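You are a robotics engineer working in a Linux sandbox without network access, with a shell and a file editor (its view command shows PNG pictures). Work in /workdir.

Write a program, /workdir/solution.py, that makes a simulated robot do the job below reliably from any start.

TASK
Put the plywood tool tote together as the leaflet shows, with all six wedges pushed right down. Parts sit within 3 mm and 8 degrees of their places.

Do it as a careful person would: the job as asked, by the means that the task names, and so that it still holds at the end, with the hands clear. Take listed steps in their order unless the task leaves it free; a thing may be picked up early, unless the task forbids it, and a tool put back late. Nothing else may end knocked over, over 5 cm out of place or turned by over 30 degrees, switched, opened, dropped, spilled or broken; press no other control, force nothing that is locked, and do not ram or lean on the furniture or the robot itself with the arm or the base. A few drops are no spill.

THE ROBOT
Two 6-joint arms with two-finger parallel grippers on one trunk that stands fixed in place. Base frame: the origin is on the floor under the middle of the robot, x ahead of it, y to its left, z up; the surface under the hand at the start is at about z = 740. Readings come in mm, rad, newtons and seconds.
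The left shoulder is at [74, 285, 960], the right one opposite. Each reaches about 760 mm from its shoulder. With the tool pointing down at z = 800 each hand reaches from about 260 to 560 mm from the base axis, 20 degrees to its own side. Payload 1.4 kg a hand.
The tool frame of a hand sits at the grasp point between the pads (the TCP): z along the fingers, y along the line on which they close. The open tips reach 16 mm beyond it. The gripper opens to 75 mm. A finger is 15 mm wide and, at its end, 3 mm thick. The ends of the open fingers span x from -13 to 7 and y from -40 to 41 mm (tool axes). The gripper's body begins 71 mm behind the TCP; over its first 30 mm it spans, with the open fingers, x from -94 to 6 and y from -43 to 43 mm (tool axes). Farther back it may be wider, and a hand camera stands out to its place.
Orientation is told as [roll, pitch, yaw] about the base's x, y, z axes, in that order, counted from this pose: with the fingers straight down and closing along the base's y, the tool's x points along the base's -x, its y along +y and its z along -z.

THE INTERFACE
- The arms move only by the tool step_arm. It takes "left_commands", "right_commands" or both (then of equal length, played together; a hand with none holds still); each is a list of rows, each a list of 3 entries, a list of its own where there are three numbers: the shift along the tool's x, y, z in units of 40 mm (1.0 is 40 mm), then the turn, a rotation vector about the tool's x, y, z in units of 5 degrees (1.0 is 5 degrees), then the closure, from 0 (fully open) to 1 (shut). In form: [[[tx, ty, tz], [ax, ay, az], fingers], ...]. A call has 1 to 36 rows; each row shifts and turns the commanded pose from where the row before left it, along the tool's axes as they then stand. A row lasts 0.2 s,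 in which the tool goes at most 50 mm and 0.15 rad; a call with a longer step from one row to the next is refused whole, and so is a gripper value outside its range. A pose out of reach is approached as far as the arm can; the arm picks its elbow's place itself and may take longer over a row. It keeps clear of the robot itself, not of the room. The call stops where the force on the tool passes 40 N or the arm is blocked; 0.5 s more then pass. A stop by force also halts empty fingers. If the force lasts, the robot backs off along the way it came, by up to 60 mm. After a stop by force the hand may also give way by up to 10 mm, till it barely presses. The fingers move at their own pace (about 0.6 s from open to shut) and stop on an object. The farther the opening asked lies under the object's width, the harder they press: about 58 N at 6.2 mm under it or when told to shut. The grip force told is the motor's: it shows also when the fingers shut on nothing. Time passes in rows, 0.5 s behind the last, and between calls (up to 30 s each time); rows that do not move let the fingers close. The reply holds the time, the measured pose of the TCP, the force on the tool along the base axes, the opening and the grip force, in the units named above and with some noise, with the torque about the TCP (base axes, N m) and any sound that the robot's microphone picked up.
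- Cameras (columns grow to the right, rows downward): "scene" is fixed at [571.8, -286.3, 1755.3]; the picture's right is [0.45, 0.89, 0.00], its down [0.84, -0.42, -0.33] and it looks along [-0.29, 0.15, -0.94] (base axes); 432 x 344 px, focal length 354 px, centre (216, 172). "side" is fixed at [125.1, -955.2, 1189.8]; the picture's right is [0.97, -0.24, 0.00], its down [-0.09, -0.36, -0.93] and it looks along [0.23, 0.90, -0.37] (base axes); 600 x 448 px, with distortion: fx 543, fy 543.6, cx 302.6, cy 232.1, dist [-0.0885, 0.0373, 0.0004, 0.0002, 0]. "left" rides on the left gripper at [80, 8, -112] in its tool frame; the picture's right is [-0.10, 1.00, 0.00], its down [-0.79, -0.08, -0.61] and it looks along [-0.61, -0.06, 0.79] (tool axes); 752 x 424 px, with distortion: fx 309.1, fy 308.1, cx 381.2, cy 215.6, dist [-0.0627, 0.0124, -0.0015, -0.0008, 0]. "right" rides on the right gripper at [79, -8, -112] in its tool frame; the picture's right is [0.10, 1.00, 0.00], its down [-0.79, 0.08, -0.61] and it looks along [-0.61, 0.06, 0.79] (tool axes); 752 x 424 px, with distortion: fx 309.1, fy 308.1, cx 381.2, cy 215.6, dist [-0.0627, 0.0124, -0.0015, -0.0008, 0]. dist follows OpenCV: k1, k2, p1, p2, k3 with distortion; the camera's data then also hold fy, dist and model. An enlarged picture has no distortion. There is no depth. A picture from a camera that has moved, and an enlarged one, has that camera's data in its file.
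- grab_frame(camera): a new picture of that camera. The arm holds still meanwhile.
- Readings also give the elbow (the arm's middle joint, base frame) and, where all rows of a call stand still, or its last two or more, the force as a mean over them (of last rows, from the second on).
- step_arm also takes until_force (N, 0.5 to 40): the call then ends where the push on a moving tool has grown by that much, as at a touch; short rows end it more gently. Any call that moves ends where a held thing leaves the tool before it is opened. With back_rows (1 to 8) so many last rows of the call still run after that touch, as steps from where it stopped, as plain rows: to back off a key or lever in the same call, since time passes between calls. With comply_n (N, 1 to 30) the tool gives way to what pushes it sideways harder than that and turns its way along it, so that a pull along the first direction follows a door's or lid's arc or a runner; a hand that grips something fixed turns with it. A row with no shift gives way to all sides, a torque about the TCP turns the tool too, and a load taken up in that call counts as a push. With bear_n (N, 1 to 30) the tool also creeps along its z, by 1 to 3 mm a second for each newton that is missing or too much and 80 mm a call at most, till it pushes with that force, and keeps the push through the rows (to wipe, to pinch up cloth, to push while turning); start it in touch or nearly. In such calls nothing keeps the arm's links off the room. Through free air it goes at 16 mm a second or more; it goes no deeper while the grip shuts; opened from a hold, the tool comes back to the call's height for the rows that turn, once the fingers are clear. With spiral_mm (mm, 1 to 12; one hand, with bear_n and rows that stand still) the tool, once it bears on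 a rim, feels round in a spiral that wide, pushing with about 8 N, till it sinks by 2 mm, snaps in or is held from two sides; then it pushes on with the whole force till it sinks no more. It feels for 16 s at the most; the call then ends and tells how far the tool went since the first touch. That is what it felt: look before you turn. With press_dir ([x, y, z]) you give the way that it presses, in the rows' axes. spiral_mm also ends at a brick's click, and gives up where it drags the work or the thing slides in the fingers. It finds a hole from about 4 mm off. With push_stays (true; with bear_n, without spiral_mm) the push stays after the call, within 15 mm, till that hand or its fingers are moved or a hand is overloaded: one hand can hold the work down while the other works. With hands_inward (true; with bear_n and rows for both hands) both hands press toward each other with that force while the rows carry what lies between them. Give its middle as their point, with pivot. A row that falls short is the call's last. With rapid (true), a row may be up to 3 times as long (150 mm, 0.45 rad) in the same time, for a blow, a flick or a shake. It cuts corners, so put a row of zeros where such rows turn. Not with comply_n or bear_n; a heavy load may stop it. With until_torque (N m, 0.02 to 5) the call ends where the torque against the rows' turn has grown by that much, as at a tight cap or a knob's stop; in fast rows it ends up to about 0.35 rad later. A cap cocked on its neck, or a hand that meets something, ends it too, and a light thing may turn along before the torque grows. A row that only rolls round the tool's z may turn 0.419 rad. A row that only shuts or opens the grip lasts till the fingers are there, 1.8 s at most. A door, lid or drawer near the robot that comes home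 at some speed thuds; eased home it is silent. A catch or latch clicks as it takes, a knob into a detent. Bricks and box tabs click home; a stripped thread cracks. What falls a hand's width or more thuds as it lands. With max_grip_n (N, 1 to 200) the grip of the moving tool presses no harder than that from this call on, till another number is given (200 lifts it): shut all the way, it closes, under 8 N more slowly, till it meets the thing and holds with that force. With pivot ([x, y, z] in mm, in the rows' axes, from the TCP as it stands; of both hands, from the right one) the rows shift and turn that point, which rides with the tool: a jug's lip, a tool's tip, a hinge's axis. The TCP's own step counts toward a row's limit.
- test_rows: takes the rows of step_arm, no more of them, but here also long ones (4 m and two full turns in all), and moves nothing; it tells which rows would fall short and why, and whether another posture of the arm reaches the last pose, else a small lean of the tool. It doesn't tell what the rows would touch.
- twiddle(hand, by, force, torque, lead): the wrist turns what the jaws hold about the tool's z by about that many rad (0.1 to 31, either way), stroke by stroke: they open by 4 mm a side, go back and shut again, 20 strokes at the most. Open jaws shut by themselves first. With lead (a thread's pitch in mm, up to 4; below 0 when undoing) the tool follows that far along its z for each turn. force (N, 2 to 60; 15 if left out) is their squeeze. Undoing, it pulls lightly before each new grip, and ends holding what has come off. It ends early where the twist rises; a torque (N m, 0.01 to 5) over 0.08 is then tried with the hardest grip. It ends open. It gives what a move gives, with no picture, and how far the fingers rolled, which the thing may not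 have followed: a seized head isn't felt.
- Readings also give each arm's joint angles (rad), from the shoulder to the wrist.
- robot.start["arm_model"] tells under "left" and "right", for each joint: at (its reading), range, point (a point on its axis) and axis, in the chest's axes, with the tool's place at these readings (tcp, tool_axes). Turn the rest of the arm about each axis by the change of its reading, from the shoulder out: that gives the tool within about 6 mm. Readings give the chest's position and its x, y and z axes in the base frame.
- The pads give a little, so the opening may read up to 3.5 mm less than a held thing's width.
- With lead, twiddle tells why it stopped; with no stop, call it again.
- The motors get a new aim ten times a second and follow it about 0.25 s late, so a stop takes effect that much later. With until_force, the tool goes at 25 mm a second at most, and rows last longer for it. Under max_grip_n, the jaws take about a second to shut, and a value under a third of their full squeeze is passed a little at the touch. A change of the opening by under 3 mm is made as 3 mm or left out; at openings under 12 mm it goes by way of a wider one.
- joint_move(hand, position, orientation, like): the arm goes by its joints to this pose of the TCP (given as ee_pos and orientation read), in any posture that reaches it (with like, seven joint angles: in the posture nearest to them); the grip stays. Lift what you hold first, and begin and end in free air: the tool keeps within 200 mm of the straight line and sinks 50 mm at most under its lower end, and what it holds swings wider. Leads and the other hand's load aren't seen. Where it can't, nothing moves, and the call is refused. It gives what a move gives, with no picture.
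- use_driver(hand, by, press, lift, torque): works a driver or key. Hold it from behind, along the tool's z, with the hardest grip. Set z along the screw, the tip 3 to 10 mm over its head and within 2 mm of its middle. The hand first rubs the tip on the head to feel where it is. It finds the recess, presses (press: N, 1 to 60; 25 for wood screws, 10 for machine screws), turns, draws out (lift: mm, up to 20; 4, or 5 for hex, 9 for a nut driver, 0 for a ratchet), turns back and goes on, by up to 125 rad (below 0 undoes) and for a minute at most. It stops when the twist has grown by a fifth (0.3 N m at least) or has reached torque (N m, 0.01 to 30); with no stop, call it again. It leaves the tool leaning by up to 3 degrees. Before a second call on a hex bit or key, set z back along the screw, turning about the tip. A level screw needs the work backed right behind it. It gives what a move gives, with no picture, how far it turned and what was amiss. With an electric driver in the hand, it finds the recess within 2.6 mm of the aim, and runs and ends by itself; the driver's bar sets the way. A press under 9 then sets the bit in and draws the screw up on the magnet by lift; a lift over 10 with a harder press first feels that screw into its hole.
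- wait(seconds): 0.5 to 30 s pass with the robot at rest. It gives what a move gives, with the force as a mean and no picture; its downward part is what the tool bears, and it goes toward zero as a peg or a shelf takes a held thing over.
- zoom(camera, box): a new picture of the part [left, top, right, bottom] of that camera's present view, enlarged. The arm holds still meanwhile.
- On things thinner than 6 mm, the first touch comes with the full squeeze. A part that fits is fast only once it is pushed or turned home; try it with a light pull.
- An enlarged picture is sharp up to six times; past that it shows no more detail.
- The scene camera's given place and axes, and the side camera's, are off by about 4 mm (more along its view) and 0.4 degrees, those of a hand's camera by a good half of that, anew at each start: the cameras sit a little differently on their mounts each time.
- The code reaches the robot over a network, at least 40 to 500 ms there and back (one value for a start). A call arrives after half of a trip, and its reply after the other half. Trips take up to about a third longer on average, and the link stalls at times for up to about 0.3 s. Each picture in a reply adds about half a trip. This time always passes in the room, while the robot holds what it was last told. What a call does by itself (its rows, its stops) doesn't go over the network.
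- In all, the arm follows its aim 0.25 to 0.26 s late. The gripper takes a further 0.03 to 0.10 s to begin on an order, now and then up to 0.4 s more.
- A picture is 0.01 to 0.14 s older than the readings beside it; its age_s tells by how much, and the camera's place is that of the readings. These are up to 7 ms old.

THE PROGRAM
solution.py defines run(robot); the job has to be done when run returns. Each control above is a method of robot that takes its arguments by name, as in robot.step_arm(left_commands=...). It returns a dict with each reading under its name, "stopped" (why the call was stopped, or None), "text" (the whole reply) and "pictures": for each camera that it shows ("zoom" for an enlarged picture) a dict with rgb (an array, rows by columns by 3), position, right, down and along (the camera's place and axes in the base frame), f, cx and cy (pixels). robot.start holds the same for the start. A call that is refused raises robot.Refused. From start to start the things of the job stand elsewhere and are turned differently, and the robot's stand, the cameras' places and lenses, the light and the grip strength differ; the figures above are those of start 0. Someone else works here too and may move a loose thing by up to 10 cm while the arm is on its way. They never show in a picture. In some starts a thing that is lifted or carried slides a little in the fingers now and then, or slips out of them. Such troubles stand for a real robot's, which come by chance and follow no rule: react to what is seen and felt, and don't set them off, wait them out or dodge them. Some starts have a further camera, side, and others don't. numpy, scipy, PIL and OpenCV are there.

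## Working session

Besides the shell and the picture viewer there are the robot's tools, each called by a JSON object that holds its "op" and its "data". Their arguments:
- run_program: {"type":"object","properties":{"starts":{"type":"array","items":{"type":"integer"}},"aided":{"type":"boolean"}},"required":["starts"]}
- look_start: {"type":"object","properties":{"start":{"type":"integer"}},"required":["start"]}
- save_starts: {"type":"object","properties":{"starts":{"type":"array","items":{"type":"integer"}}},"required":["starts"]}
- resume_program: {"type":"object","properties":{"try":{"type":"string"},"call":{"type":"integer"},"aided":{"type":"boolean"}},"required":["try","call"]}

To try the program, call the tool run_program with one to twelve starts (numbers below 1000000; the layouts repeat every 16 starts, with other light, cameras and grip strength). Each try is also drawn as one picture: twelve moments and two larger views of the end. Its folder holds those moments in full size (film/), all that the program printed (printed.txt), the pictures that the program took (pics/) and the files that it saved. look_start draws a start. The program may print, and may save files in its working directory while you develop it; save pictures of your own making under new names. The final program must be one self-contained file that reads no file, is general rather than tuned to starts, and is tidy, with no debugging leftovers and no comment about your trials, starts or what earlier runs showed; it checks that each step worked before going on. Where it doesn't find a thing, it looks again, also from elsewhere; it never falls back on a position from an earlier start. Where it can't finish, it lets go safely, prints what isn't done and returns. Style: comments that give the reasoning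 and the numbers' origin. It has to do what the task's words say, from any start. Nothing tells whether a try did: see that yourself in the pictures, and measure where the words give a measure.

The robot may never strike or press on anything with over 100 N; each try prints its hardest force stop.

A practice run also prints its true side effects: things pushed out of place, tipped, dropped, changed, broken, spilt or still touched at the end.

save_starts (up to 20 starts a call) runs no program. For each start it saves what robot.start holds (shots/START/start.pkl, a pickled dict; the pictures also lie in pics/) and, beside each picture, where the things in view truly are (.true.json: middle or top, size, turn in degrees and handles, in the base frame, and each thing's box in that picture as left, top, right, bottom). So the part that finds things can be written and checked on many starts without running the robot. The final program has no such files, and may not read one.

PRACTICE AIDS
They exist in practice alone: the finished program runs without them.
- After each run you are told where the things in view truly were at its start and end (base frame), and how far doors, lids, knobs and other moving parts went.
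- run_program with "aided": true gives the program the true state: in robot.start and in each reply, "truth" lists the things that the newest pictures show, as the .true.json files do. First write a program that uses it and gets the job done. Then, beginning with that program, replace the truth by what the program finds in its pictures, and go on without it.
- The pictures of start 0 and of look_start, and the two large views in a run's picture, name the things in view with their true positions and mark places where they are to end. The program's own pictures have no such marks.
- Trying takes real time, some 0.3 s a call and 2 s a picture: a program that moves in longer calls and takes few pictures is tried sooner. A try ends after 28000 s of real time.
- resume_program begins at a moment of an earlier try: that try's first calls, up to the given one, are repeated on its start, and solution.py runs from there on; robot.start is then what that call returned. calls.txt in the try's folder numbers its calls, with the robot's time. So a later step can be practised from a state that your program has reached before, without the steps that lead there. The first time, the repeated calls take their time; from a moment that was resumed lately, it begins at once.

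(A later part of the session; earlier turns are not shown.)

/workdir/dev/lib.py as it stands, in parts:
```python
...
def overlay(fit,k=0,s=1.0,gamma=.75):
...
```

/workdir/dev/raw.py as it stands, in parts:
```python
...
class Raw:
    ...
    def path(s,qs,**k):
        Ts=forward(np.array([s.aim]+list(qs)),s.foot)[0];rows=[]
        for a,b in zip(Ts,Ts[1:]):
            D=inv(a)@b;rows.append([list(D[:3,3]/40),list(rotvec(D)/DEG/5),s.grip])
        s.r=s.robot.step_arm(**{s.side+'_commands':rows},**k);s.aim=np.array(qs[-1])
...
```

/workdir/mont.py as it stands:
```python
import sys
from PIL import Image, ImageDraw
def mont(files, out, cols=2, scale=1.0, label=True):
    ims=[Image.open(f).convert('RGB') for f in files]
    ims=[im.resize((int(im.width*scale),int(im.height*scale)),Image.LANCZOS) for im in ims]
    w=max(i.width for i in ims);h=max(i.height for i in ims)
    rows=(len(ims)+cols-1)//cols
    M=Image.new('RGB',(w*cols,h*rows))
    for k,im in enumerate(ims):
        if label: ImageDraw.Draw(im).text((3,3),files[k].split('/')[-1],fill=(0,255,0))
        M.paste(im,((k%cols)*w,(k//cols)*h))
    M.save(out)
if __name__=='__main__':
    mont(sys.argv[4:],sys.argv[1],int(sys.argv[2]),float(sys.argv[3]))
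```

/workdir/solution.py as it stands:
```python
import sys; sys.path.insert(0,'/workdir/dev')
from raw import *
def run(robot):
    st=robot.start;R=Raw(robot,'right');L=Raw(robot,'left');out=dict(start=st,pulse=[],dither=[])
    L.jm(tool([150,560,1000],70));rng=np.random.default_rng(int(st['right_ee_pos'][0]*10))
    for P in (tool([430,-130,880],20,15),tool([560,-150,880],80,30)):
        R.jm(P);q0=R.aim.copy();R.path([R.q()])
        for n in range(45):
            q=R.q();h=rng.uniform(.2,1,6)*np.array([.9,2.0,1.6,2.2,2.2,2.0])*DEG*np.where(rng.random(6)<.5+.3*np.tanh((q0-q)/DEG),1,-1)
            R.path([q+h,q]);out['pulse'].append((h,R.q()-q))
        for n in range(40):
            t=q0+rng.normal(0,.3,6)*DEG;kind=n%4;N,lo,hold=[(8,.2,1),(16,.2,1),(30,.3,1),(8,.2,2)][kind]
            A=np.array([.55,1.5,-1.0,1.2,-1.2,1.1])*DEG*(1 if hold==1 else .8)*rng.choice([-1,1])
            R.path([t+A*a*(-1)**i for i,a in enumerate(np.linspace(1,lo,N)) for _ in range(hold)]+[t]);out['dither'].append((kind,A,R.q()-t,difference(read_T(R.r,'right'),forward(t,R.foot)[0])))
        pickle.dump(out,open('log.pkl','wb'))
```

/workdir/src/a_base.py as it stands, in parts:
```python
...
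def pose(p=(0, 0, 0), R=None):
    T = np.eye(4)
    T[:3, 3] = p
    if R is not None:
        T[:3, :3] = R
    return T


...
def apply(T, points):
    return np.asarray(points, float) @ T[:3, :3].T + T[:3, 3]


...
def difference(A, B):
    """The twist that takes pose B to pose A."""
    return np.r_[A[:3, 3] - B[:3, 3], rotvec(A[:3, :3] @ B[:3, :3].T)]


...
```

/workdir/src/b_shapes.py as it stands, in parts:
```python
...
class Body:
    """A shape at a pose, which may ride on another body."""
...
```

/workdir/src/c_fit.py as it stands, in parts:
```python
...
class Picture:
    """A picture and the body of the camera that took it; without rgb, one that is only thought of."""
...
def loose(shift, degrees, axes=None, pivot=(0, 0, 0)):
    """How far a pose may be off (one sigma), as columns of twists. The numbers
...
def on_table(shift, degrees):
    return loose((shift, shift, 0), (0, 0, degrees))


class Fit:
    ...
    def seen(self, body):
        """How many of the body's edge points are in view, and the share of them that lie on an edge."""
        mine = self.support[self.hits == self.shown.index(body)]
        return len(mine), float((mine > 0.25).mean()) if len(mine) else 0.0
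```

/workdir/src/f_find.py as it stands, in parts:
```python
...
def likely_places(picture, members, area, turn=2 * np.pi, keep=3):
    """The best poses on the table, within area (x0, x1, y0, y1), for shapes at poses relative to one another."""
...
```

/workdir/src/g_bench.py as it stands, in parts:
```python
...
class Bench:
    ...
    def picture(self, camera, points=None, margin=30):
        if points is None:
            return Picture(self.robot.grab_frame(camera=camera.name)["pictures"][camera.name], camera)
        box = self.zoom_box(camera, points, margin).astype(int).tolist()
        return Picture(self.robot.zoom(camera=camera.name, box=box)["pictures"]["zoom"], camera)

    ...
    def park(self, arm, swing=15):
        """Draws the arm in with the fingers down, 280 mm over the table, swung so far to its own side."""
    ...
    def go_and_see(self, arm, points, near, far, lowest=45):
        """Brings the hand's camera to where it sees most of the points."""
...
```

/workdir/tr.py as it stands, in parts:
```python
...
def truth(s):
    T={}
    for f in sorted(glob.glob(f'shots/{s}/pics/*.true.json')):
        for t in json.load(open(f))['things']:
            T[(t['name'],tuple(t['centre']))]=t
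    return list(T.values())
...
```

View /workdir/start0/pics/000_scene.png

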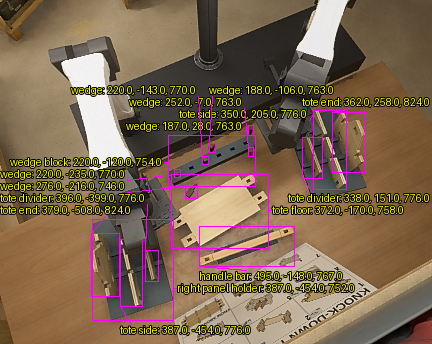

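View /workdir/start0/pics/000_side.png

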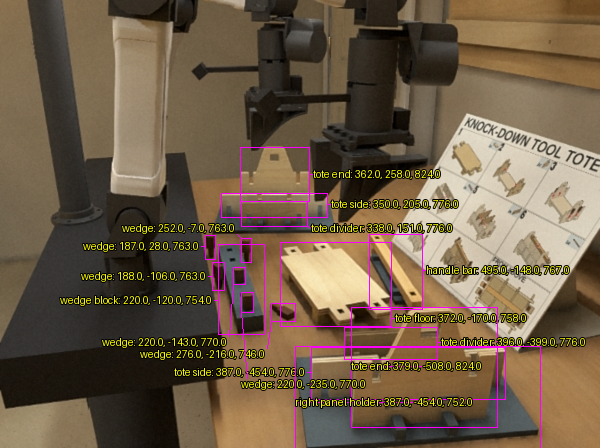

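```bash
cd /workdir; ls runs runs/006_start0 runs/006_start0/pics; cat dev/t6.py; cat dev/raw.py; cat tr.py; python -c "
import json
d=json.load(open('shots/0/pics/000_scene.true.json'))
print(d.keys())
for t in d['things']: print(t)
"
```

```text
runs:
002_start0
003_start0
004_start0
005_start0
006_start0
006_start4
006_start7
007_start0
008_start0
008_start1
009_start2
009_start3
010_start2
010_start3

runs/006_start0:
calls.txt
film
film.png
log.pkl
pics
printed.txt
solution.py

runs/006_start0/pics:
000_left.json
000_left.png
000_right.json
000_right.png
000_scene.json
000_scene.png
000_side.json
000_side.png
006_scene.json
006_scene.png
007_zoom.json
007_zoom.png
008_zoom.json
008_zoom.png
009_zoom.json
009_zoom.png
010_zoom.json
010_zoom.png
011_zoom.json
011_zoom.png
014_right.json
014_right.png
018_right.json
018_right.png
021_right.json
021_right.png
025_right.json
025_right.png
028_right.json
028_right.png
034_right.json
034_right.png
040_right.json
040_right.png
043_right.json
043_right.png
047_right.json
047_right.png
050_right.json
050_right.png
054_right.json
054_right.png
057_right.json
057_right.png
063_right.json
063_right.png
069_right.json
069_right.png
072_right.json
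072_right.png
076_right.json
076_right.png
080_right.json
080_right.png
083_right.json
083_right.png
087_right.json
087_right.png
092_right.json
092_right.png
098_right.json
098_right.png
102_right.json
102_right.png
105_right.json
105_right.png
109_right.json
109_right.png
112_right.json
112_right.png
116_right.json
116_right.png
121_right.json
121_right.png
127_right.json
127_right.png
131_right.json
131_right.png
134_right.json
134_right.png
140_left.json
140_left.png
144_left.json
144_left.png
147_left.json
147_left.png
151_left.json
151_left.png
154_left.json
154_left.png
160_left.json
160_left.png
165_left.json
165_left.png
169_left.json
169_left.png
172_left.json
172_left.png
175_left.json
175_left.png
179_left.json
179_left.png
182_left.json
182_left.png
188_left.json
188_left.png
193_left.json
193_left.png
196_left.json
196_left.png
200_left.json
200_left.png
203_left.json
203_left.png
206_left.json
206_left.png
210_left.json
210_left.png
215_left.json
215_left.png
221_left.json
221_left.png
224_left.json
224_left.png
227_left.json
227_left.png
230_left.json
230_left.png
234_left.json
234_left.png
237_left.json
237_left.png
242_left.json
242_left.png
248_left.json
248_left.png
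251_left.json
251_left.png
254_left.json
254_left.png
from lib import *
def finger(sign,P):
    sec=[(16,P[0],P[8],P[10],P[1]),(P[11],P[2],P[9],P[3],P[4]),(-50,P[5],P[12],P[6],P[7])]
    ring=lambda z,x1,x0,y0,y1:box(x0,x1,sign*y0,sign*y1,z,z)
    S=Shape([np.vstack([ring(*a),ring(*b)]) for a,b in zip(sec,sec[1:])],3)
    e=S.edge;S.edge=e[(np.abs(e[:,5])>.3)&((e[:,0]>0)|(e[:,2]>-30))]
    return S
P=np.array([4.1,2.5,5.3,1.2,7.7,7.0,3.0,23.2,-7.4,-31.5,0,-11,-68])
pics=[]
for s in range(16):
  st=pickle.load(open(f'/workdir/shots/{s}/start.pkl','rb'))
  for side in ('left','right'):
    p=st['pictures'][side];mount=inv(read_T(st,side))@cam_T(p);pics.append((Picture(p,Body('c',None,mount)),mount,side))
def bodies(P): return [Body('f',finger(g,P),pose((0,g*37.5,0))) for g in (-1,1)]
for it in range(4):
    F=bodies(P);ds=[];sup=[]
    for pic,mount,side in pics:
        pic.camera.T=mount;f=Fit([pic],F,F,{pic.camera:loose(2.3,.23)});ds.append(difference(pic.camera.T,mount));sup.append((f.support>.25).mean())
    ds=np.array(ds);print(P.round(1).tolist(),'mean',ds[::2].mean(0)[:3],ds[1::2].mean(0)[:3],'sd',ds.std(0)[:3],ds.std(0)[3:]/DEG,np.mean(sup),np.min(sup))
    m=ds.mean(0)[:3]*(1,0,1)
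    def score(P):
        F=bodies(P);f.shown=f.hiding=F;f.free=[];f.basis=[];f.spans=[];f.size=0;t=0
        for pic,_,_ in pics:
            px,n,sp,sc,J,o,pt=f._points(pic);pl,stg=f._peaks(pic,px,n,sp,np.full(len(px),6.));t+=(stg*np.exp(-.5*(pl/.9)**2)).max(1).mean()
        return t/32
    best=score(P)
    for step in (.4,.2):
        for k in range(len(P)):
            for sg in (1,-1):
                while True:
                    Q=P.copy();Q[k]+=sg*step*(3 if k in(11,12,9) else 1);v=score(Q)
                    if v>best+1e-3: P,best=Q,v
                    else: break
    print(best)
print(np.sqrt(np.diag(f.spread)))
G=np.array([m[:3,3] for p,m,s in pics]);Fi=np.array([p.camera.T[:3,3] for p,m,s in pics])
for k in (0,1): print(G[k::2].mean(0),G[k::2].std(0),Fi[k::2].mean(0),Fi[k::2].std(0))
print(Fi[1::2].T)
D=pickle.load(open(f'/workdir/runs/006_start0/log.pkl','rb'))
M=np.array([np.r_[(inv(read_T(e['r'],e['side']))@cam_T(e['p']))[:3,3],rotvec(inv(read_T(e['r'],e['side']))@cam_T(e['p']))/DEG] for e in D['log'] if e['side']=='right']);print(M.mean(0),M.std(0))
print({k:v for k,v in D['log'][0]['p'].items() if k!='rgb'})
from lib import *
from basic import zoom_at
class Raw:
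    def __init__(s,robot,side):
        s.robot,s.side=robot,side;st=robot.start
        s.foot=np.array(st['chest position'])+np.array(st['arm_model'][side]['point'][0])*(1,1,0)
        s.r=st;s.aim=s.q();s.grip=0
    def q(s): return inverse(read_T(s.r,s.side),s.foot)
    def jm(s,T):
        s.r=s.robot.joint_move(hand=s.side,position=list(T[:3,3]),orientation=list(Rotation.from_matrix(T[:3,:3]@TOOL_DOWN).as_euler('xyz')))
        s.aim=inverse(T,s.foot)
    def path(s,qs,**k):
        Ts=forward(np.array([s.aim]+list(qs)),s.foot)[0];rows=[]
        for a,b in zip(Ts,Ts[1:]):
            D=inv(a)@b;rows.append([list(D[:3,3]/40),list(rotvec(D)/DEG/5),s.grip])
        s.r=s.robot.step_arm(**{s.side+'_commands':rows},**k);s.aim=np.array(qs[-1])
    def pic(s): return s.robot.grab_frame(camera=s.side)['pictures'][s.side]
def tool(p,yaw=0,lean=0): return pose(p,rot(Z*yaw*DEG)@rot(-Y*lean*DEG)@TOOL_DOWN)
import json,glob,pickle,numpy as np
def truth(s):
    T={}
    for f in sorted(glob.glob(f'shots/{s}/pics/*.true.json')):
        for t in json.load(open(f))['things']:
            T[(t['name'],tuple(t['centre']))]=t
    return list(T.values())
if __name__=='__main__':
  for s in range(16):
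    st=pickle.load(open(f'shots/{s}/start.pkl','rb'))
    print('==',s,list(st['pictures']),st['left_ee_pos'],st['right_ee_pos'],st['chest position'],np.round(st['chest axes'],3).tolist())
    for t in sorted(truth(s),key=lambda t:t['name']):
        print('   ',t['name'],[int(c) for c in t['centre']],[int(c) for c in t['size']],int(t['yaw']),t['tilt'],{k:v for k,v in t.items() if k not in ('name','centre','size','yaw','tilt','box','foot_top_z')} or '')
dict_keys(['time_s', 'things'])
{'name': 'tote floor', 'centre': [372.0, -170.0, 758.0], 'size': [276.0, 120.0, 36.0], 'yaw': -85.0, 'tilt': 0, 'foot_top_z': [740.0, 776.0], 'box': [171, 174, 268, 248]}
{'name': 'handle bar', 'centre': [495.0, -148.0, 767.0], 'size': [276.0, 20.0, 16.0], 'yaw': -97.0, 'tilt': 0, 'foot_top_z': [759.0, 775.0], 'box': [199, 226, 294, 266]}
{'name': 'tote end', 'centre': [362.0, 258.0, 824.0], 'size': [160.0, 9.0, 150.0], 'yaw': -12.0, 'tilt': 0, 'foot_top_z': [749.0, 899.0], 'box': [332, 112, 365, 172]}
{'name': 'tote side', 'centre': [350.0, 205.0, 776.0], 'size': [242.0, 9.0, 54.0], 'yaw': -12.0, 'tilt': 0, 'foot_top_z': [749.0, 803.0], 'box': [313, 110, 346, 189]}
{'name': 'tote divider', 'centre': [338.0, 151.0, 776.0], 'size': [144.0, 9.0, 54.0], 'yaw': -12.0, 'tilt': 0, 'foot_top_z': [749.0, 803.0], 'box': [302, 137, 322, 178]}
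{'name': 'tote end', 'centre': [379.0, -508.0, 824.0], 'size': [160.0, 9.0, 150.0], 'yaw': -9.0, 'tilt': 0, 'foot_top_z': [749.0, 899.0], 'box': [91, 233, 119, 296]}
{'name': 'tote side', 'centre': [387.0, -454.0, 776.0], 'size': [242.0, 9.0, 54.0], 'yaw': -9.0, 'tilt': 0, 'foot_top_z': [749.0, 803.0], 'box': [120, 239, 142, 306]}
{'name': 'tote divider', 'centre': [396.0, -399.0, 776.0], 'size': [144.0, 9.0, 54.0], 'yaw': -9.0, 'tilt': 0, 'foot_top_z': [749.0, 803.0], 'box': [145, 250, 158, 281]}
{'name': 'wedge', 'centre': [187.0, 28.0, 763.0], 'size': [12.0, 16.0, 47.0], 'yaw': -118.0, 'tilt': 0, 'foot_top_z': [740.0, 787.0], 'box': [248, 125, 253, 135]}
{'name': 'wedge', 'centre': [252.0, -7.0, 763.0], 'size': [12.0, 16.0, 47.0], 'yaw': -114.0, 'tilt': 0, 'foot_top_z': [740.0, 787.0], 'box': [248, 147, 253, 156]}
{'name': 'wedge', 'centre': [188.0, -106.0, 763.0], 'size': [12.0, 16.0, 47.0], 'yaw': 28.0, 'tilt': 0, 'foot_top_z': [740.0, 787.0], 'box': [209, 143, 215, 152]}
{'name': 'wedge', 'centre': [220.0, -143.0, 770.0], 'size': [12.0, 16.0, 47.0], 'yaw': -90.0, 'tilt': 0, 'foot_top_z': [747.0, 794.0], 'box': [202, 156, 208, 164]}
{'name': 'wedge', 'centre': [276.0, -216.0, 746.0], 'size': [12.0, 16.0, 47.0], 'yaw': -10.0, 'tilt': 90, 'foot_top_z': [740.0, 752.0], 'box': [185, 183, 197, 198]}
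{'name': 'wedge', 'centre': [220.0, -235.0, 770.0], 'size': [12.0, 16.0, 47.0], 'yaw': -90.0, 'tilt': 0, 'foot_top_z': [747.0, 794.0], 'box': [174, 169, 180, 177]}
{'name': 'right panel holder', 'centre': [387.0, -454.0, 752.0], 'size': [170.0, 270.0, 25.0], 'yaw': -99.0, 'tilt': 0, 'foot_top_z': [740.0, 765.0], 'box': [92, 219, 173, 320]}
{'name': 'wedge block', 'centre': [220.0, -120.0, 754.0], 'size': [276.0, 40.0, 28.0], 'yaw': -90.0, 'tilt': 0, 'foot_top_z': [740.0, 768.0], 'box': [168, 135, 255, 186]}
```

```bash
cd /workdir; ls -t tmp | head -60; python - <<'E'
import sys;sys.path.insert(0,'.')
from tr import truth
for s in range(16):
    T=truth(s)
    fl=[t for t in T if t['name']=='tote floor'][0]
    bl=[t for t in T if t['name']=='wedge block']
    print(s,'floor',fl['centre'][:2],fl['yaw'],'block',bl and (bl[0]['centre'][:2],bl[0]['yaw']),'|',[(int(t['centre'][0]),int(t['centre'][1]),int(t['centre'][2]),int(t['yaw'])) for t in T if t['name']=='wedge' and t['centre'][2]!=770], sum(t['name']=='wedge' for t in T))
    print('     ',[(t['name'][5:8],int(t['centre'][0]),int(t['centre'][1]),int(t['yaw'])) for t in T if t['name'] in('tote side','handle bar')])
E
```

```text
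m1.png
wave.pkl
handfit.pkl
o2.png
o1.png
m2.png
b27_leftz.png
b26_left.png
b25_leftz.png
b24_leftz.png
b23_leftz.png
b22_leftz.png
b21_left.png
b20_rightz.png
b19_rightz.png
b18_rightz.png
b17_rightz.png
b16_right.png
b15_scenez.png
b14_scenez.png
b13_scenez.png
b12_scenez.png
b11_scenez.png
b10_scene.png
b09_sidez.png
b08_sidez.png
b07_sidez.png
b06_sidez.png
b05_sidez.png
b04_sidez.png
b03_sidez.png
b02_sidez.png
b01_sidez.png
b00_side.png
a26_rightz.png
a25_right.png
a24_rightz.png
a23_rightz.png
a22_rightz.png
a21_right.png
a20_rightz.png
a19_rightz.png
a18_rightz.png
a17_rightz.png
a16_right.png
a15_rightz.png
a14_rightz.png
a13_rightz.png
a12_right.png
a11_sidez.png
a10_side.png
a09_right.png
a08_sidez.png
a07_side.png
a06_sidez.png
a05_side.png
a04_right.png
a03_sidez.png
a02_side.png
a01_sidez.png
0 floor [372.0, -170.0] -85.0 block ([220.0, -120.0], -90.0) | [(187, 28, 763, -118), (252, -7, 763, -114), (188, -106, 763, 28), (276, -216, 746, -10)] 6
      [('e b', 495, -148, -97), ('sid', 350, 205, -12), ('sid', 387, -454, -9)]
1 floor [406.0, -15.0] -97.0 block ([270.0, -20.0], -90.0) | [(239, 108, 763, 28), (303, 80, 763, -132), (315, 33, 748, 126), (238, -121, 763, -159)] 6
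      [('e b', 543, -81, -87), ('sid', 415, 294, -10), ('sid', 411, -374, -21)]
2 floor [516.0, 42.0] -99.0 block ([370.0, 30.0], -90.0) | [(336, 127, 763, 123), (404, -19, 763, -177), (403, -108, 763, -58)] 6
      [('e b', 644, 66, -91), ('sid', 518, 367, 1), ('sid', 515, -315, -1)]
3 floor [363.0, 34.0] 77.0 block ([224.0, 96.0], -89.0) | [(193, 167, 763, -171), (191, 75, 763, -98)] 6
      [('e b', 505, 60, -88), ('sid', 362, 387, 4), ('sid', 326, -293, 6)]
4 floor [551.0, 43.0] -85.0 block ([418.0, 7.0], -89.0) | [(451, 124, 763, 41), (448, 28, 763, 16), (450, -19, 763, -17), (454, -90, 763, -28)] 6
      [('e b', 688, -6, -88), ('sid', 537, 329, 0), ('sid', 560, -348, 12)]
5 floor [390.0, 138.0] -82.0 block ([267.0, 103.0], -94.0) | [] 6
      [('e b', 548, 45, -95), ('sid', 442, 412, 6), ('sid', 388, -249, 17)]
6 floor [415.0, -61.0] 95.0 block ([275.0, -119.0], -89.0) | [(321, -73, 746, 47), (240, -257, 763, 0)] 6
      [('e b', 566, -146, -80), ('sid', 433, 205, -4), ('sid', 471, -439, 3)]
7 floor [515.0, 58.0] 93.0 block ([385.0, 36.0], -83.0) | [] 6
      [('e b', 665, 26, -86), ('sid', 504, 384, 13), ('sid', 508, -305, 21)]
8 floor [520.0, -188.0] 77.0 block ([390.0, -113.0], -92.0) | [(426, 56, 746, 80)] 6
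      [('e b', 651, -170, -90), ('sid', 545, 217, -9), ('sid', 511, -475, -2)]
9 floor [456.0, 162.0] -90.0 block ([316.0, 71.0], -90.0) | [(350, 73, 763, -125), (287, -14, 763, -2)] 6
      [('e b', 597, 144, -85), ('sid', 470, 428, -6), ('sid', 454, -236, 32)]
10 floor [526.0, -26.0] -102.0 block ([370.0, 30.0], -90.0) | [(403, 179, 763, -85), (326, 77, 748, -31), (402, -49, 763, -53)] 6
      [('e b', 654, 47, -87), ('sid', 505, 347, 8), ('sid', 562, -295, 6)]
11 floor [532.0, 37.0] -84.0 block ([381.0, 3.0], -83.0) | [(380, -165, 763, 179)] 6
      [('e b', 653, 12, -96), ('sid', 482, 294, -4), ('sid', 488, -369, 10)]
12 floor [351.0, -62.0] -94.0 block ([212.0, -156.0], -88.0) | [(210, 12, 763, 60), (252, -159, 763, 9)] 6
      [('e b', 505, -84, -84), ('sid', 346, 228, 20), ('sid', 353, -445, -22)]
13 floor [489.0, -23.0] 83.0 block ([370.0, -120.0], -90.0) | [(307, -164, 746, 27)] 6
      [('e b', 642, -146, -68), ('sid', 481, 233, -1), ('sid', 488, -475, 12)]
14 floor [526.0, 107.0] 79.0 block ([364.0, 29.0], -94.0) | [(376, 181, 763, -106), (414, 20, 748, 77)] 6
      [('e b', 654, 63, -88), ('sid', 526, 385, -7), ('sid', 485, -301, -9)]
15 floor [448.0, -10.0] -89.0 block ([320.0, 30.0], -90.0) | [(275, 140, 748, 123), (369, -42, 746, -122), (292, -138, 763, -119)] 6
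      [('e b', 607, 32, -93), ('sid', 450, 348, 9), ('sid', 431, -291, -13)]
```

```bash
cd /workdir; python - <<'E'
from PIL import Image
import glob
for f in sorted(glob.glob('tmp/a*z.png')): print(f, Image.open(f).size, end='; ')
E
cat runs/006_start0/calls.txt | head -20; cat runs/006_start0/solution.py | head -80
```

```text
tmp/a01_sidez.png (600, 447); tmp/a03_sidez.png (600, 447); tmp/a06_sidez.png (600, 447); tmp/a08_sidez.png (600, 447); tmp/a11_sidez.png (600, 447); tmp/a13_rightz.png (752, 421); tmp/a14_rightz.png (752, 421); tmp/a15_rightz.png (752, 421); tmp/a17_rightz.png (752, 421); tmp/a18_rightz.png (752, 421); tmp/a19_rightz.png (752, 421); tmp/a20_rightz.png (752, 421); tmp/a22_rightz.png (752, 421); tmp/a23_rightz.png (752, 421); tmp/a24_rightz.png (752, 421); tmp/a26_rightz.png (752, 421); 1 2.2 s joint_move
2 3.4 s wait
3 5.0 s joint_move
4 6.2 s wait
5 6.4 s grab_frame
6 6.7 s zoom
7 7.0 s zoom
8 7.3 s zoom
9 7.6 s zoom
10 7.9 s zoom
11 9.6 s joint_move
12 10.8 s wait
13 10.9 s grab_frame
14 12.3 s joint_move
15 13.5 s wait
16 13.7 s grab_frame
17 15.2 s joint_move
18 16.4 s wait
19 16.6 s grab_frame
20 18.3 s joint_move
import sys; sys.path.insert(0,'/workdir/dev')
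from basic import *
from kin import *
def run(robot):
    st=robot.start
    K={s:Kin(st['arm_model'][s],np.array(st['chest position'])) for s in('left','right')}
    truth={}
    for t in st['truth']: truth.setdefault(t['name'],[]).append(t)
    F=np.array(truth['tote floor'][0]['centre'])
    log=[];rng=np.random.default_rng(1)
    def jm(side,T):
        o=Rot.from_matrix(T[:3,:3]@R0.T).as_euler('xyz')
        t=time.time()
        r=robot.joint_move(hand=side,position=list(T[:3,3]),orientation=list(o))
        for i in range(1): r2=robot.wait(seconds=0.5)
        return r,r2
    def snap(side,T,rr,tag):
        p=robot.grab_frame(camera=side)['pictures'][side]
        log.append(dict(side=side,cmd=T.copy(),r0=rr[0],r=rr[1],p=p,tag=tag))
    park={'left':pose([150,560,1000],70),'right':pose([150,-560,1000],-70)}
    for s in park: jm(s,park[s])
    p=robot.grab_frame(camera='scene')['pictures']['scene'];scene=[p]
    for t in st['truth']:
        if t['name'] in('tote floor','tote side','wedge block','handle bar'): scene.append(zoom_at(robot,'scene',p,t['centre'],200))
    for side,sg in (('right',-1),('left',1)):
        k=K[side];n=0
        while n<22:
            tgt=F+[rng.uniform(-120,30),sg*rng.uniform(-50,300),0]
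            yaw=rng.uniform(-100,100);Rm=Rot.from_rotvec(np.radians([-sg*rng.uniform(-10,40),-rng.uniform(-5,30),0])).as_matrix()@pose([0,0,0],yaw)[:3,:3]
            T=T_(Rm,[0,0,0]);a=Rm@np.array([-.61,0,.79]);
            if a[2]>-.55: continue
            T[:3,3]=tgt-a*rng.uniform(190,230)/-a[2]
            if T[0,3]<230 or T[0,3]>F[0]+20: continue
            q,e=k.ik(T,k.q0)
            if e>.3 or min((q-k.lim[:,0]).min(),(k.lim[:,1]-q).min())<.1: continue
            try: rr=jm(side,T)
            except robot.Refused as ex: print('refused',ex); continue
            snap(side,T,rr,'pose');n+=1
            if n%5==0:
                for d in (1,-1):
                    jm(side,k.fk(q+d*.06*np.ones(6)));snap(side,T,jm(side,T),f'from{d}')
        jm(side,park[side])
    pickle.dump(dict(log=log,scene=scene,start=st),open('log.pkl','wb'))
    print(log[0]['r0']['text'][:300])
```

```bash
cd /workdir; python mont.py tmp/m1.png 3 0.6 tmp/a1[3-5]_rightz.png tmp/a1[7-9]_rightz.png tmp/a20_rightz.png tmp/a2[2-4]_rightz.png tmp/a26_rightz.png tmp/a12_right.png
```

```text
(no output)
```

View /workdir/tmp/m1.png

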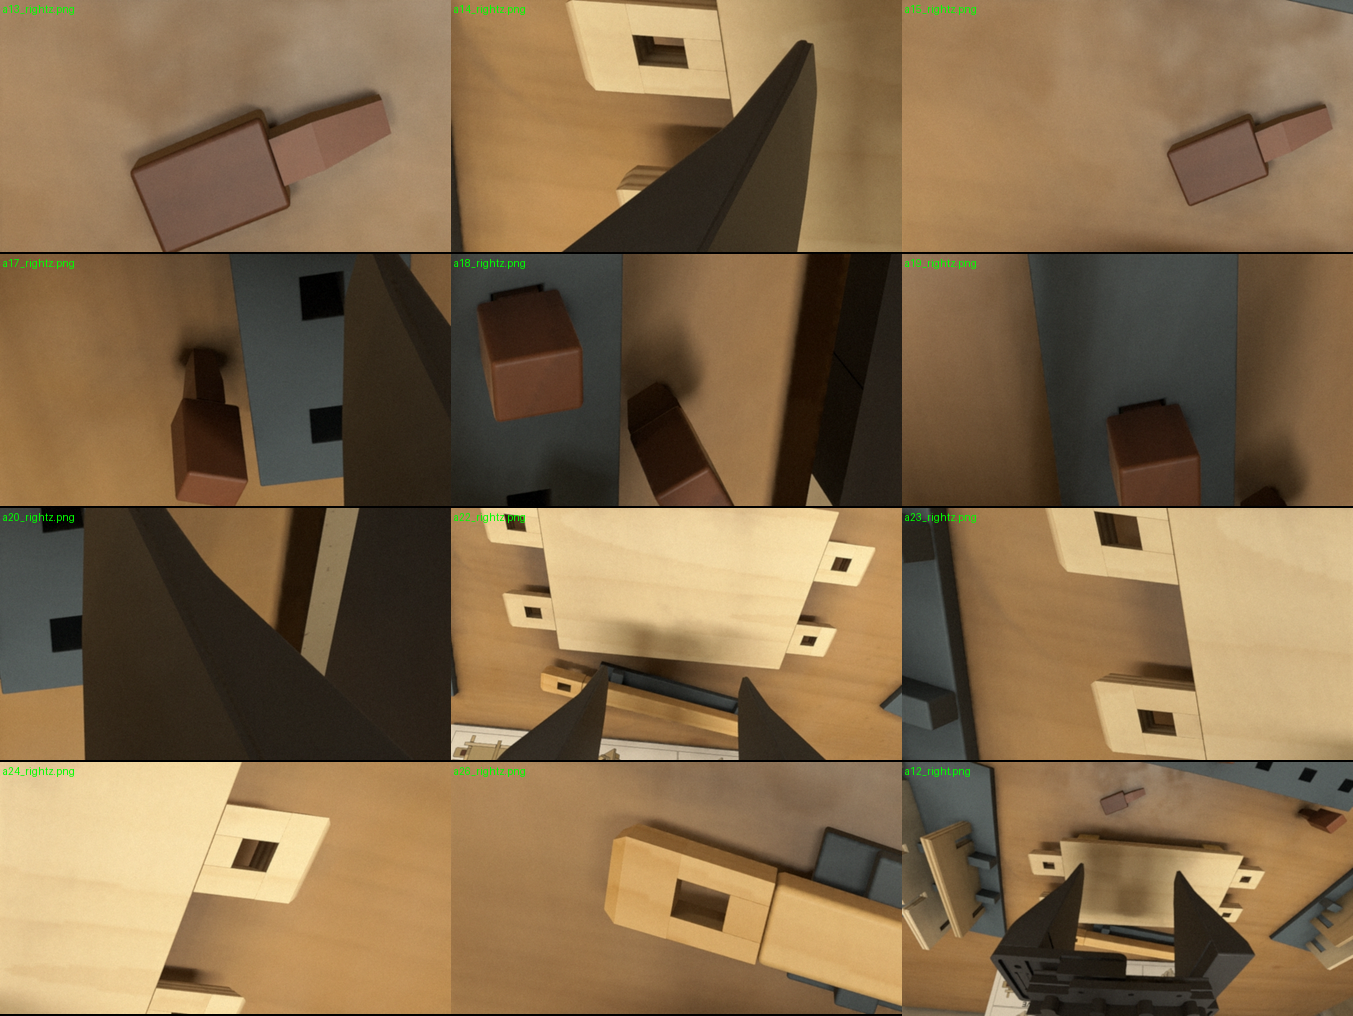

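```bash
cd /workdir
cat > dev/h.py <<'E'
"""dev harness: records calls, saves overlays of fits, checkpoints"""
import lib,copyreg,traceback,io
from lib import *
_names={id(v):k for k,v in vars(lib).items() if isinstance(v,Shape)}
for i,s in enumerate(FINGERS): _names[id(s)]=f'FINGERS[{i}]'
for i,s in enumerate(LINKS): _names[id(s)]=f'LINKS[{i}]'
def _shape(n): return eval(n,vars(lib))
copyreg.pickle(Shape,lambda s:(_shape,(_names[id(s)],)))
def _none(): return None
class Spy:
    def __init__(s,robot):
        s.robot=robot;s.start=robot.start;s.Refused=robot.Refused;s.n=0;s.time=robot.start['time'];s.last=robot.start;s.truth=robot.start.get('truth');s.log=[];s.worst=0
    def __reduce__(s): return (_none,())
    def __getattr__(s,name):
        f=getattr(s.robot,name)
        def call(**k):
            s.n+=1
            r=f(**k);s.time=r.get('time',s.time)
            if 'left_ee_pos' in r: s.last=r
            if r.get('truth') is not None and r.get('pictures'): s.truth=r['truth']
            if r.get('stopped'): say('  !! stopped:',r['stopped'])
            t=r.get('text','')
            for line in t.splitlines():
                if 'sound' in line.lower() or 'hear' in line.lower(): say('  !! ',line[:150])
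            s.log.append((s.n,name,k,{a:b for a,b in r.items() if a not in('pictures','truth')}))
            return r
        return call
spy=None;LOG=None;OV=True;count=[0]
def say(*a):
    LOG.write(f'[{spy.n:4d} {spy.time:6.1f}] '+' '.join(str(x) for x in a)+'\n');LOG.flush()
lib.say=say
_fit=Bench.fit
def fit(self,pictures,free=None,tries=2,**k):
    before={t:t.T for t in self.things+[a.hand for a in self.arms]};t0=time.process_time()
    pre=dumps((self,pictures,free,tries,k)) if OV=='keep' else None
    f=_fit(self,pictures,free,tries,**k)
    count[0]+=1;tag=f'{spy.n:04d}_{count[0]%10}'
    txt=[]
    for b in f.free:
        if b in before:
            d=difference(b.T,before[b])
            if (free and b in free) or 'hand' in b.name or norm(d[:3])>1: txt.append(f'{b.name}:{d[:3].round(1).tolist()}{(d[3:]/DEG).round(1).tolist()}'.replace(' ',''))
    sup=' '.join(f'{b.name[:5]}{f.seen(b)[0]}/{f.seen(b)[1]:.2f}' for b in f.shown if f.seen(b)[0]>8)
    say(f'  fit {tag} {"+".join(p.camera.name for p in pictures)} {time.process_time()-t0:.1f}s',' '.join(txt),'|',sup)
    if OV:
        ims=[overlay(f,i) for i in range(len(pictures))]
        h=max(i.shape[0] for i in ims)
        cv2.imwrite(f'o{tag}.jpg',np.hstack([np.pad(i,((0,h-i.shape[0]),(0,0),(0,0))) for i in ims])[...,::-1],[1,88])
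        if pre: open(f'f{tag}.pkl','wb').write(pre)
    return f
Bench.fit=fit
def _pic(camera,rgb,f,centre,dist,size):
    d={'f':f[0],'fy':f[1],'cx':centre[0]+.5,'cy':centre[1]+.5,'dist':dist,'size':size}
    if rgb is not None: d['rgb']=cv2.imdecode(rgb,1)
    return Picture(d,camera)
copyreg.pickle(Picture,lambda p:(_pic,(p.camera,None if p.rgb is None else cv2.imencode('.png',p.rgb)[1],p.f,p.centre,p.dist,p.size)))
def dumps(x): return pickle.dumps(x)
def keep(name,x): open(name+'.pkl','wb').write(dumps(x))
def load(path): return pickle.load(open(path,'rb'))
def attach(job,robot):
    job.robot=robot
    for a in job.arms: a.robot=robot
def begin(robot):
    global spy,LOG
    spy=Spy(robot);LOG=open('log.txt','w');return spy
def offline():
    global spy,LOG,OV
    class S: n=0;time=0
    spy=S();LOG=sys.stdout;OV=False
def guarded(f):
    try: f()
    except Exception:
        say(traceback.format_exc());print(traceback.format_exc()[-600:])
    keep('calls',spy.log)
E
cat > solution.py <<'E'
import sys; sys.path.insert(0,'/workdir/dev')
import h
from h import *
def run(robot):
    robot=begin(robot)
    def main():
        b=Bench(robot)
        for arm in b.arms:
            Fit([Picture(robot.start["pictures"][arm.side], arm.camera)], arm.fingers, arm.fingers, {arm.camera: loose(2.3, 0.23)})
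        for arm in b.arms: b.park(arm,105)
        ov=b.picture(b.scene);keep('ov',(b,ov,robot.truth))
        I=np.eye(4);area=(190,720,-560,560)
        across=lambda y:pose((0,y,9))
        sets=[('floor',[(FLOOR,I)],np.pi,1),('block',[(BLOCK,I)],np.pi,1),('rest',[(REST,I),(BAR,pose((0,0,27)))],np.pi,1)]
        zs=[]
        for name,members,turn,n in sets+[('holder',[(HOLDER,I),(END,across(55)),(SIDE,across(0)),(DIVIDER,across(-55))],2*np.pi,s) for s in (1,-1)]:
            a=area if name!='holder' else (250,650,120,560) if n>0 else (250,650,-560,-120)
            T=likely_places(ov,members,a,turn)[0]
            root=Body(name,members[0][0],T);bs=[root]+[Body('p',s,t,root) for s,t in members[1:]]
            b.things+=bs
            z=b.picture(b.scene,np.vstack([apply(x.T,x.shape.corners) for x in bs]),25);zs.append(z)
            b.fit([z],{root:on_table(8,3)},3)
            if name=='block': block=root
        zs.append(b.picture(b.scene,apply(block.T,box(-200,200,-80,80,0,40)),10))
        keep('zs',(b,zs))
        b.fit(zs[:5],{**{t:on_table(6,1) for t in b.things if t.parent is None},b.scene:loose((4,4,6),.4)})
        for arm in b.arms:
            pts=apply(block.T,box(-1,1,-60,60,10,30))+arm.sign*Y*np.array([0,180]*4)[:,None]
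            p=b.go_and_see(arm,pts,240,300,55)
            b.fit([p],{t:on_table(1.5,.5) for t in b.things if t.parent is None},3)
            keep('hand_'+arm.side,(b,p))
            b.park(arm,40)
    guarded(main)
E
```

```text
(no output)
```

{"op": "run_program", "data": {"starts": [0,3]}}

```text
start 0: the program ran to its end; ended at 29 s after 15 calls; force stops 0; side effects: none; picture: runs/011_start0/film.png
truly, at the start (base frame, mm): tote floor middle [372.0, -170.0, 758.0], turned -85.0 degrees; handle bar middle [495.0, -148.0, 767.0], turned -97.0 degrees; tote end middle [362.0, 258.0, 824.0], turned -12.0 degrees; tote side middle [350.0, 205.0, 776.0], turned -12.0 degrees; tote divider middle [338.0, 151.0, 776.0], turned -12.0 degrees; tote end middle [379.0, -508.0, 824.0], turned -9.0 degrees; tote side middle [387.0, -454.0, 776.0], turned -9.0 degrees; tote divider middle [396.0, -399.0, 776.0], turned -9.0 degrees; wedge middle [187.0, 28.0, 763.0], turned -118.0 degrees; wedge middle [252.0, -7.0, 763.0], turned -114.0 degrees; wedge middle [188.0, -106.0, 763.0], turned 28.0 degrees; wedge middle [220.0, -143.0, 770.0], turned -90.0 degrees; wedge middle [276.0, -216.0, 746.0], turned -10.0 degrees; wedge middle [220.0, -235.0, 770.0], turned -90.0 degrees; right panel holder middle [387.0, -454.0, 752.0], turned -99.0 degrees; wedge block middle [220.0, -120.0, 754.0], turned -90.0 degrees
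truly, at the end (base frame, mm): tote floor middle [372.0, -170.0, 758.0], turned -85.0 degrees; handle bar middle [495.0, -148.0, 767.0], turned -97.0 degrees; tote end middle [362.0, 258.0, 824.0], turned -12.0 degrees; tote side middle [350.0, 205.0, 776.0], turned -12.0 degrees; tote divider middle [338.0, 151.0, 776.0], turned -12.0 degrees; tote end middle [379.0, -508.0, 824.0], turned -9.0 degrees; tote side middle [387.0, -454.0, 776.0], turned -9.0 degrees; tote divider middle [396.0, -399.0, 776.0], turned -9.0 degrees; wedge middle [187.0, 28.0, 763.0], turned -118.0 degrees; wedge middle [252.0, -7.0, 763.0], turned -114.0 degrees; wedge middle [188.0, -106.0, 763.0], turned 28.0 degrees; wedge middle [220.0, -143.0, 770.0], turned -90.0 degrees; wedge middle [276.0, -216.0, 746.0], turned -10.0 degrees; wedge middle [220.0, -235.0, 770.0], turned -90.0 degrees; right panel holder middle [387.0, -454.0, 752.0], turned -99.0 degrees; left panel holder middle [350.0, 205.0, 752.0], turned -102.0 degrees

start 3: the program ran to its end; ended at 28 s after 15 calls; force stops 0; side effects: tote wedge1 on the floor; tote side1 is still touched; picture: runs/011_start3/film.png
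truly, at the start (base frame, mm): tote floor middle [363.0, 34.0, 758.0], turned 77.0 degrees; handle bar middle [505.0, 60.0, 767.0], turned -88.0 degrees; tote end middle [359.0, 442.0, 824.0], turned 4.0 degrees; tote side middle [362.0, 387.0, 776.0], turned 4.0 degrees; tote divider middle [366.0, 333.0, 776.0], turned 4.0 degrees; tote end middle [332.0, -348.0, 824.0], turned 6.0 degrees; tote side middle [326.0, -293.0, 776.0], turned 6.0 degrees; tote divider middle [320.0, -238.0, 776.0], turned 6.0 degrees; wedge middle [193.0, 167.0, 763.0], turned -171.0 degrees; wedge middle [191.0, 75.0, 763.0], turned -98.0 degrees; wedge middle [224.0, 119.0, 770.0], turned -89.0 degrees; wedge middle [225.0, 73.0, 770.0], turned -89.0 degrees; wedge middle [225.0, 27.0, 770.0], turned -89.0 degrees; wedge middle [225.0, -19.0, 770.0], turned -89.0 degrees; wedge block middle [224.0, 96.0, 754.0], turned -89.0 degrees; left panel holder middle [362.0, 387.0, 752.0], turned -86.0 degrees
truly, at the end (base frame, mm): tote floor middle [329.0, 152.0, 758.0], turned 54.0 degrees; handle bar middle [505.0, 60.0, 767.0], turned -88.0 degrees; tote end middle [359.0, 442.0, 824.0], turned 4.0 degrees; tote side middle [362.0, 387.0, 776.0], turned 4.0 degrees; tote divider middle [366.0, 333.0, 776.0], turned 4.0 degrees; tote end middle [286.0, -127.0, 824.0], turned 30.0 degrees; tote side middle [266.0, -84.0, 776.0], turned 30.0 degrees; tote divider middle [226.0, -41.0, 776.0], turned 29.0 degrees; wedge middle [169.0, 186.0, 746.0], turned -54.0 degrees; wedge middle [-4.0, 659.0, 6.0], turned 79.0 degrees; wedge middle [205.0, 145.0, 770.0], turned -97.0 degrees; wedge middle [199.0, 99.0, 770.0], turned -97.0 degrees; wedge middle [194.0, 53.0, 770.0], turned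 -97.0 degrees; wedge middle [188.0, 8.0, 770.0], turned -97.0 degrees; left panel holder middle [362.0, 387.0, 752.0], turned -86.0 degrees; wedge block middle [202.0, 123.0, 754.0], turned -97.0 degrees
```

```bash
cd /workdir; cat runs/011_start0/log.txt; cat runs/011_start3/log.txt; cat runs/011_start3/calls.txt
```

```text
[   4    8.6]   fit 0004_1 scene 0.1s floor:[-0.6,0.0,0.0][0.0,0.0,0.7] | floor303/0.70
[   5    8.6]   fit 0005_2 scene 0.0s block:[1.3,-0.0,0.0][0.0,0.0,-1.2] | floor91/0.70 block180/0.82
[   6    8.6]   fit 0006_3 scene 0.1s rest:[1.3,0.4,0.0][0.0,0.0,-0.5] | floor125/0.59 rest93/0.89 p171/0.80
[   7    8.6]   fit 0007_4 scene 0.0s holder:[0.9,-2.9,0.0][0.0,0.0,1.2] | floor40/0.60 holde225/0.79 p221/0.84 p201/0.96 p121/0.98
[   8    8.6]   fit 0008_5 scene 0.1s holder:[-3.2,2.6,0.0][0.0,0.0,0.8] | floor125/0.78 p39/1.00 holde223/0.87 p229/0.93 p197/0.95 p117/0.97
[   9    8.6]   fit 0009_6 scene+scene+scene+scene+scene 0.5s floor:[-0.9,0.1,0.0][0.0,0.0,-0.0] block:[-2.3,0.4,0.0][0.0,0.0,0.0] rest:[-0.1,0.2,0.0][0.0,0.0,0.0] holder:[-1.0,4.3,0.0][0.0,0.0,0.1] holder:[-0.5,-1.3,0.0][0.0,0.0,-0.1] | floor685/0.76 block254/0.88 rest162/0.99 p295/0.86 holde225/0.94 p221/0.88 p201/0.98 p121/1.00 holde225/0.93 p229/0.93 p197/0.96 p116/0.97
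[  11   17.6]   fit 0011_7 left 0.0s floor:[0.0,0.0,0.0][0.0,0.0,0.0] block:[0.0,0.0,0.0][0.0,0.0,0.0] rest:[0.0,0.0,0.0][0.0,0.0,0.0] holder:[0.0,0.0,0.0][0.0,0.0,0.0] holder:[0.0,0.0,0.0][0.0,0.0,0.0] lefthand:[0.0,0.0,0.0][0.0,0.0,0.0] | 
[  14   24.8]   fit 0014_8 right 0.0s floor:[0.0,0.0,0.0][0.0,0.0,0.0] block:[0.0,0.0,0.0][0.0,0.0,0.0] holder:[0.0,0.0,0.0][0.0,0.0,0.0] righthand:[0.0,0.0,0.0][0.0,0.0,0.0] rest:[0.0,0.0,0.0][0.0,0.0,0.0] holder:[0.0,0.0,0.0][0.0,0.0,0.0] | 
[   4    8.2]   fit 0004_1 scene 0.0s floor:[-1.9,-0.9,0.0][0.0,0.0,0.2] | floor317/0.91
[   5    8.2]   fit 0005_2 scene 0.0s block:[0.8,1.8,0.0][0.0,0.0,-0.1] | floor159/0.88 block92/0.80
[   6    8.2]   fit 0006_3 scene 0.1s rest:[-0.8,1.2,0.0][0.0,0.0,1.4] | floor79/0.97 rest67/0.99 p183/0.97
[   7    8.2]   fit 0007_4 scene 0.1s holder:[-2.7,1.7,0.0][0.0,0.0,-0.5] | floor73/0.82 holde188/0.92 p196/0.78 p149/0.86 p80/1.00
[   8    8.2]   fit 0008_5 scene 0.2s holder:[-5.3,-3.1,0.0][0.0,0.0,2.1] | floor88/0.82 block16/0.81 holde203/0.12 p198/0.03 p184/0.27 p118/0.21
[   9    8.2]   fit 0009_6 scene+scene+scene+scene+scene 0.4s floor:[-1.8,-0.3,0.0][0.0,0.0,0.1] block:[-2.1,-0.8,0.0][0.0,0.0,0.1] rest:[-1.8,0.4,0.0][0.0,0.0,0.1] holder:[-2.3,1.0,0.0][0.0,0.0,0.1] holder:[-1.3,-0.8,0.0][0.0,0.0,-0.1] | floor716/0.89 block165/0.82 rest135/0.99 p280/0.99 holde188/0.89 p199/0.80 p152/0.86 p83/1.00 holde230/0.10 p203/0.03 p184/0.34 p118/0.23
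[  11   15.8]   fit 0011_7 left 0.0s floor:[0.0,0.0,0.0][0.0,0.0,0.0] block:[0.0,0.0,0.0][0.0,0.0,0.0] rest:[0.0,0.0,0.0][0.0,0.0,0.0] holder:[0.0,0.0,0.0][0.0,0.0,0.0] lefthand:[0.0,0.0,0.0][0.0,0.0,0.0] holder:[0.0,0.0,0.0][0.0,0.0,0.0] | 
[  14   24.0]   fit 0014_8 right 0.0s floor:[0.0,0.0,0.0][0.0,0.0,0.0] block:[0.0,0.0,0.0][0.0,0.0,0.0] rest:[0.0,0.0,0.0][0.0,0.0,0.0] holder:[0.0,0.0,0.0][0.0,0.0,0.0] righthand:[0.0,0.0,0.0][0.0,0.0,0.0] holder:[0.0,0.0,0.0][0.0,0.0,0.0] | 
[  15   27.9]   !!  heard: thud
1 3.9 s step_arm
2 8.2 s step_arm
3 8.4 s grab_frame
4 8.9 s zoom
5 9.4 s zoom
6 10.0 s zoom
7 10.6 s zoom
8 11.2 s zoom
9 11.7 s zoom
10 15.8 s step_arm
11 16.0 s grab_frame
12 19.1 s step_arm
13 24.0 s step_arm
14 24.2 s grab_frame
15 27.9 s step_arm
```

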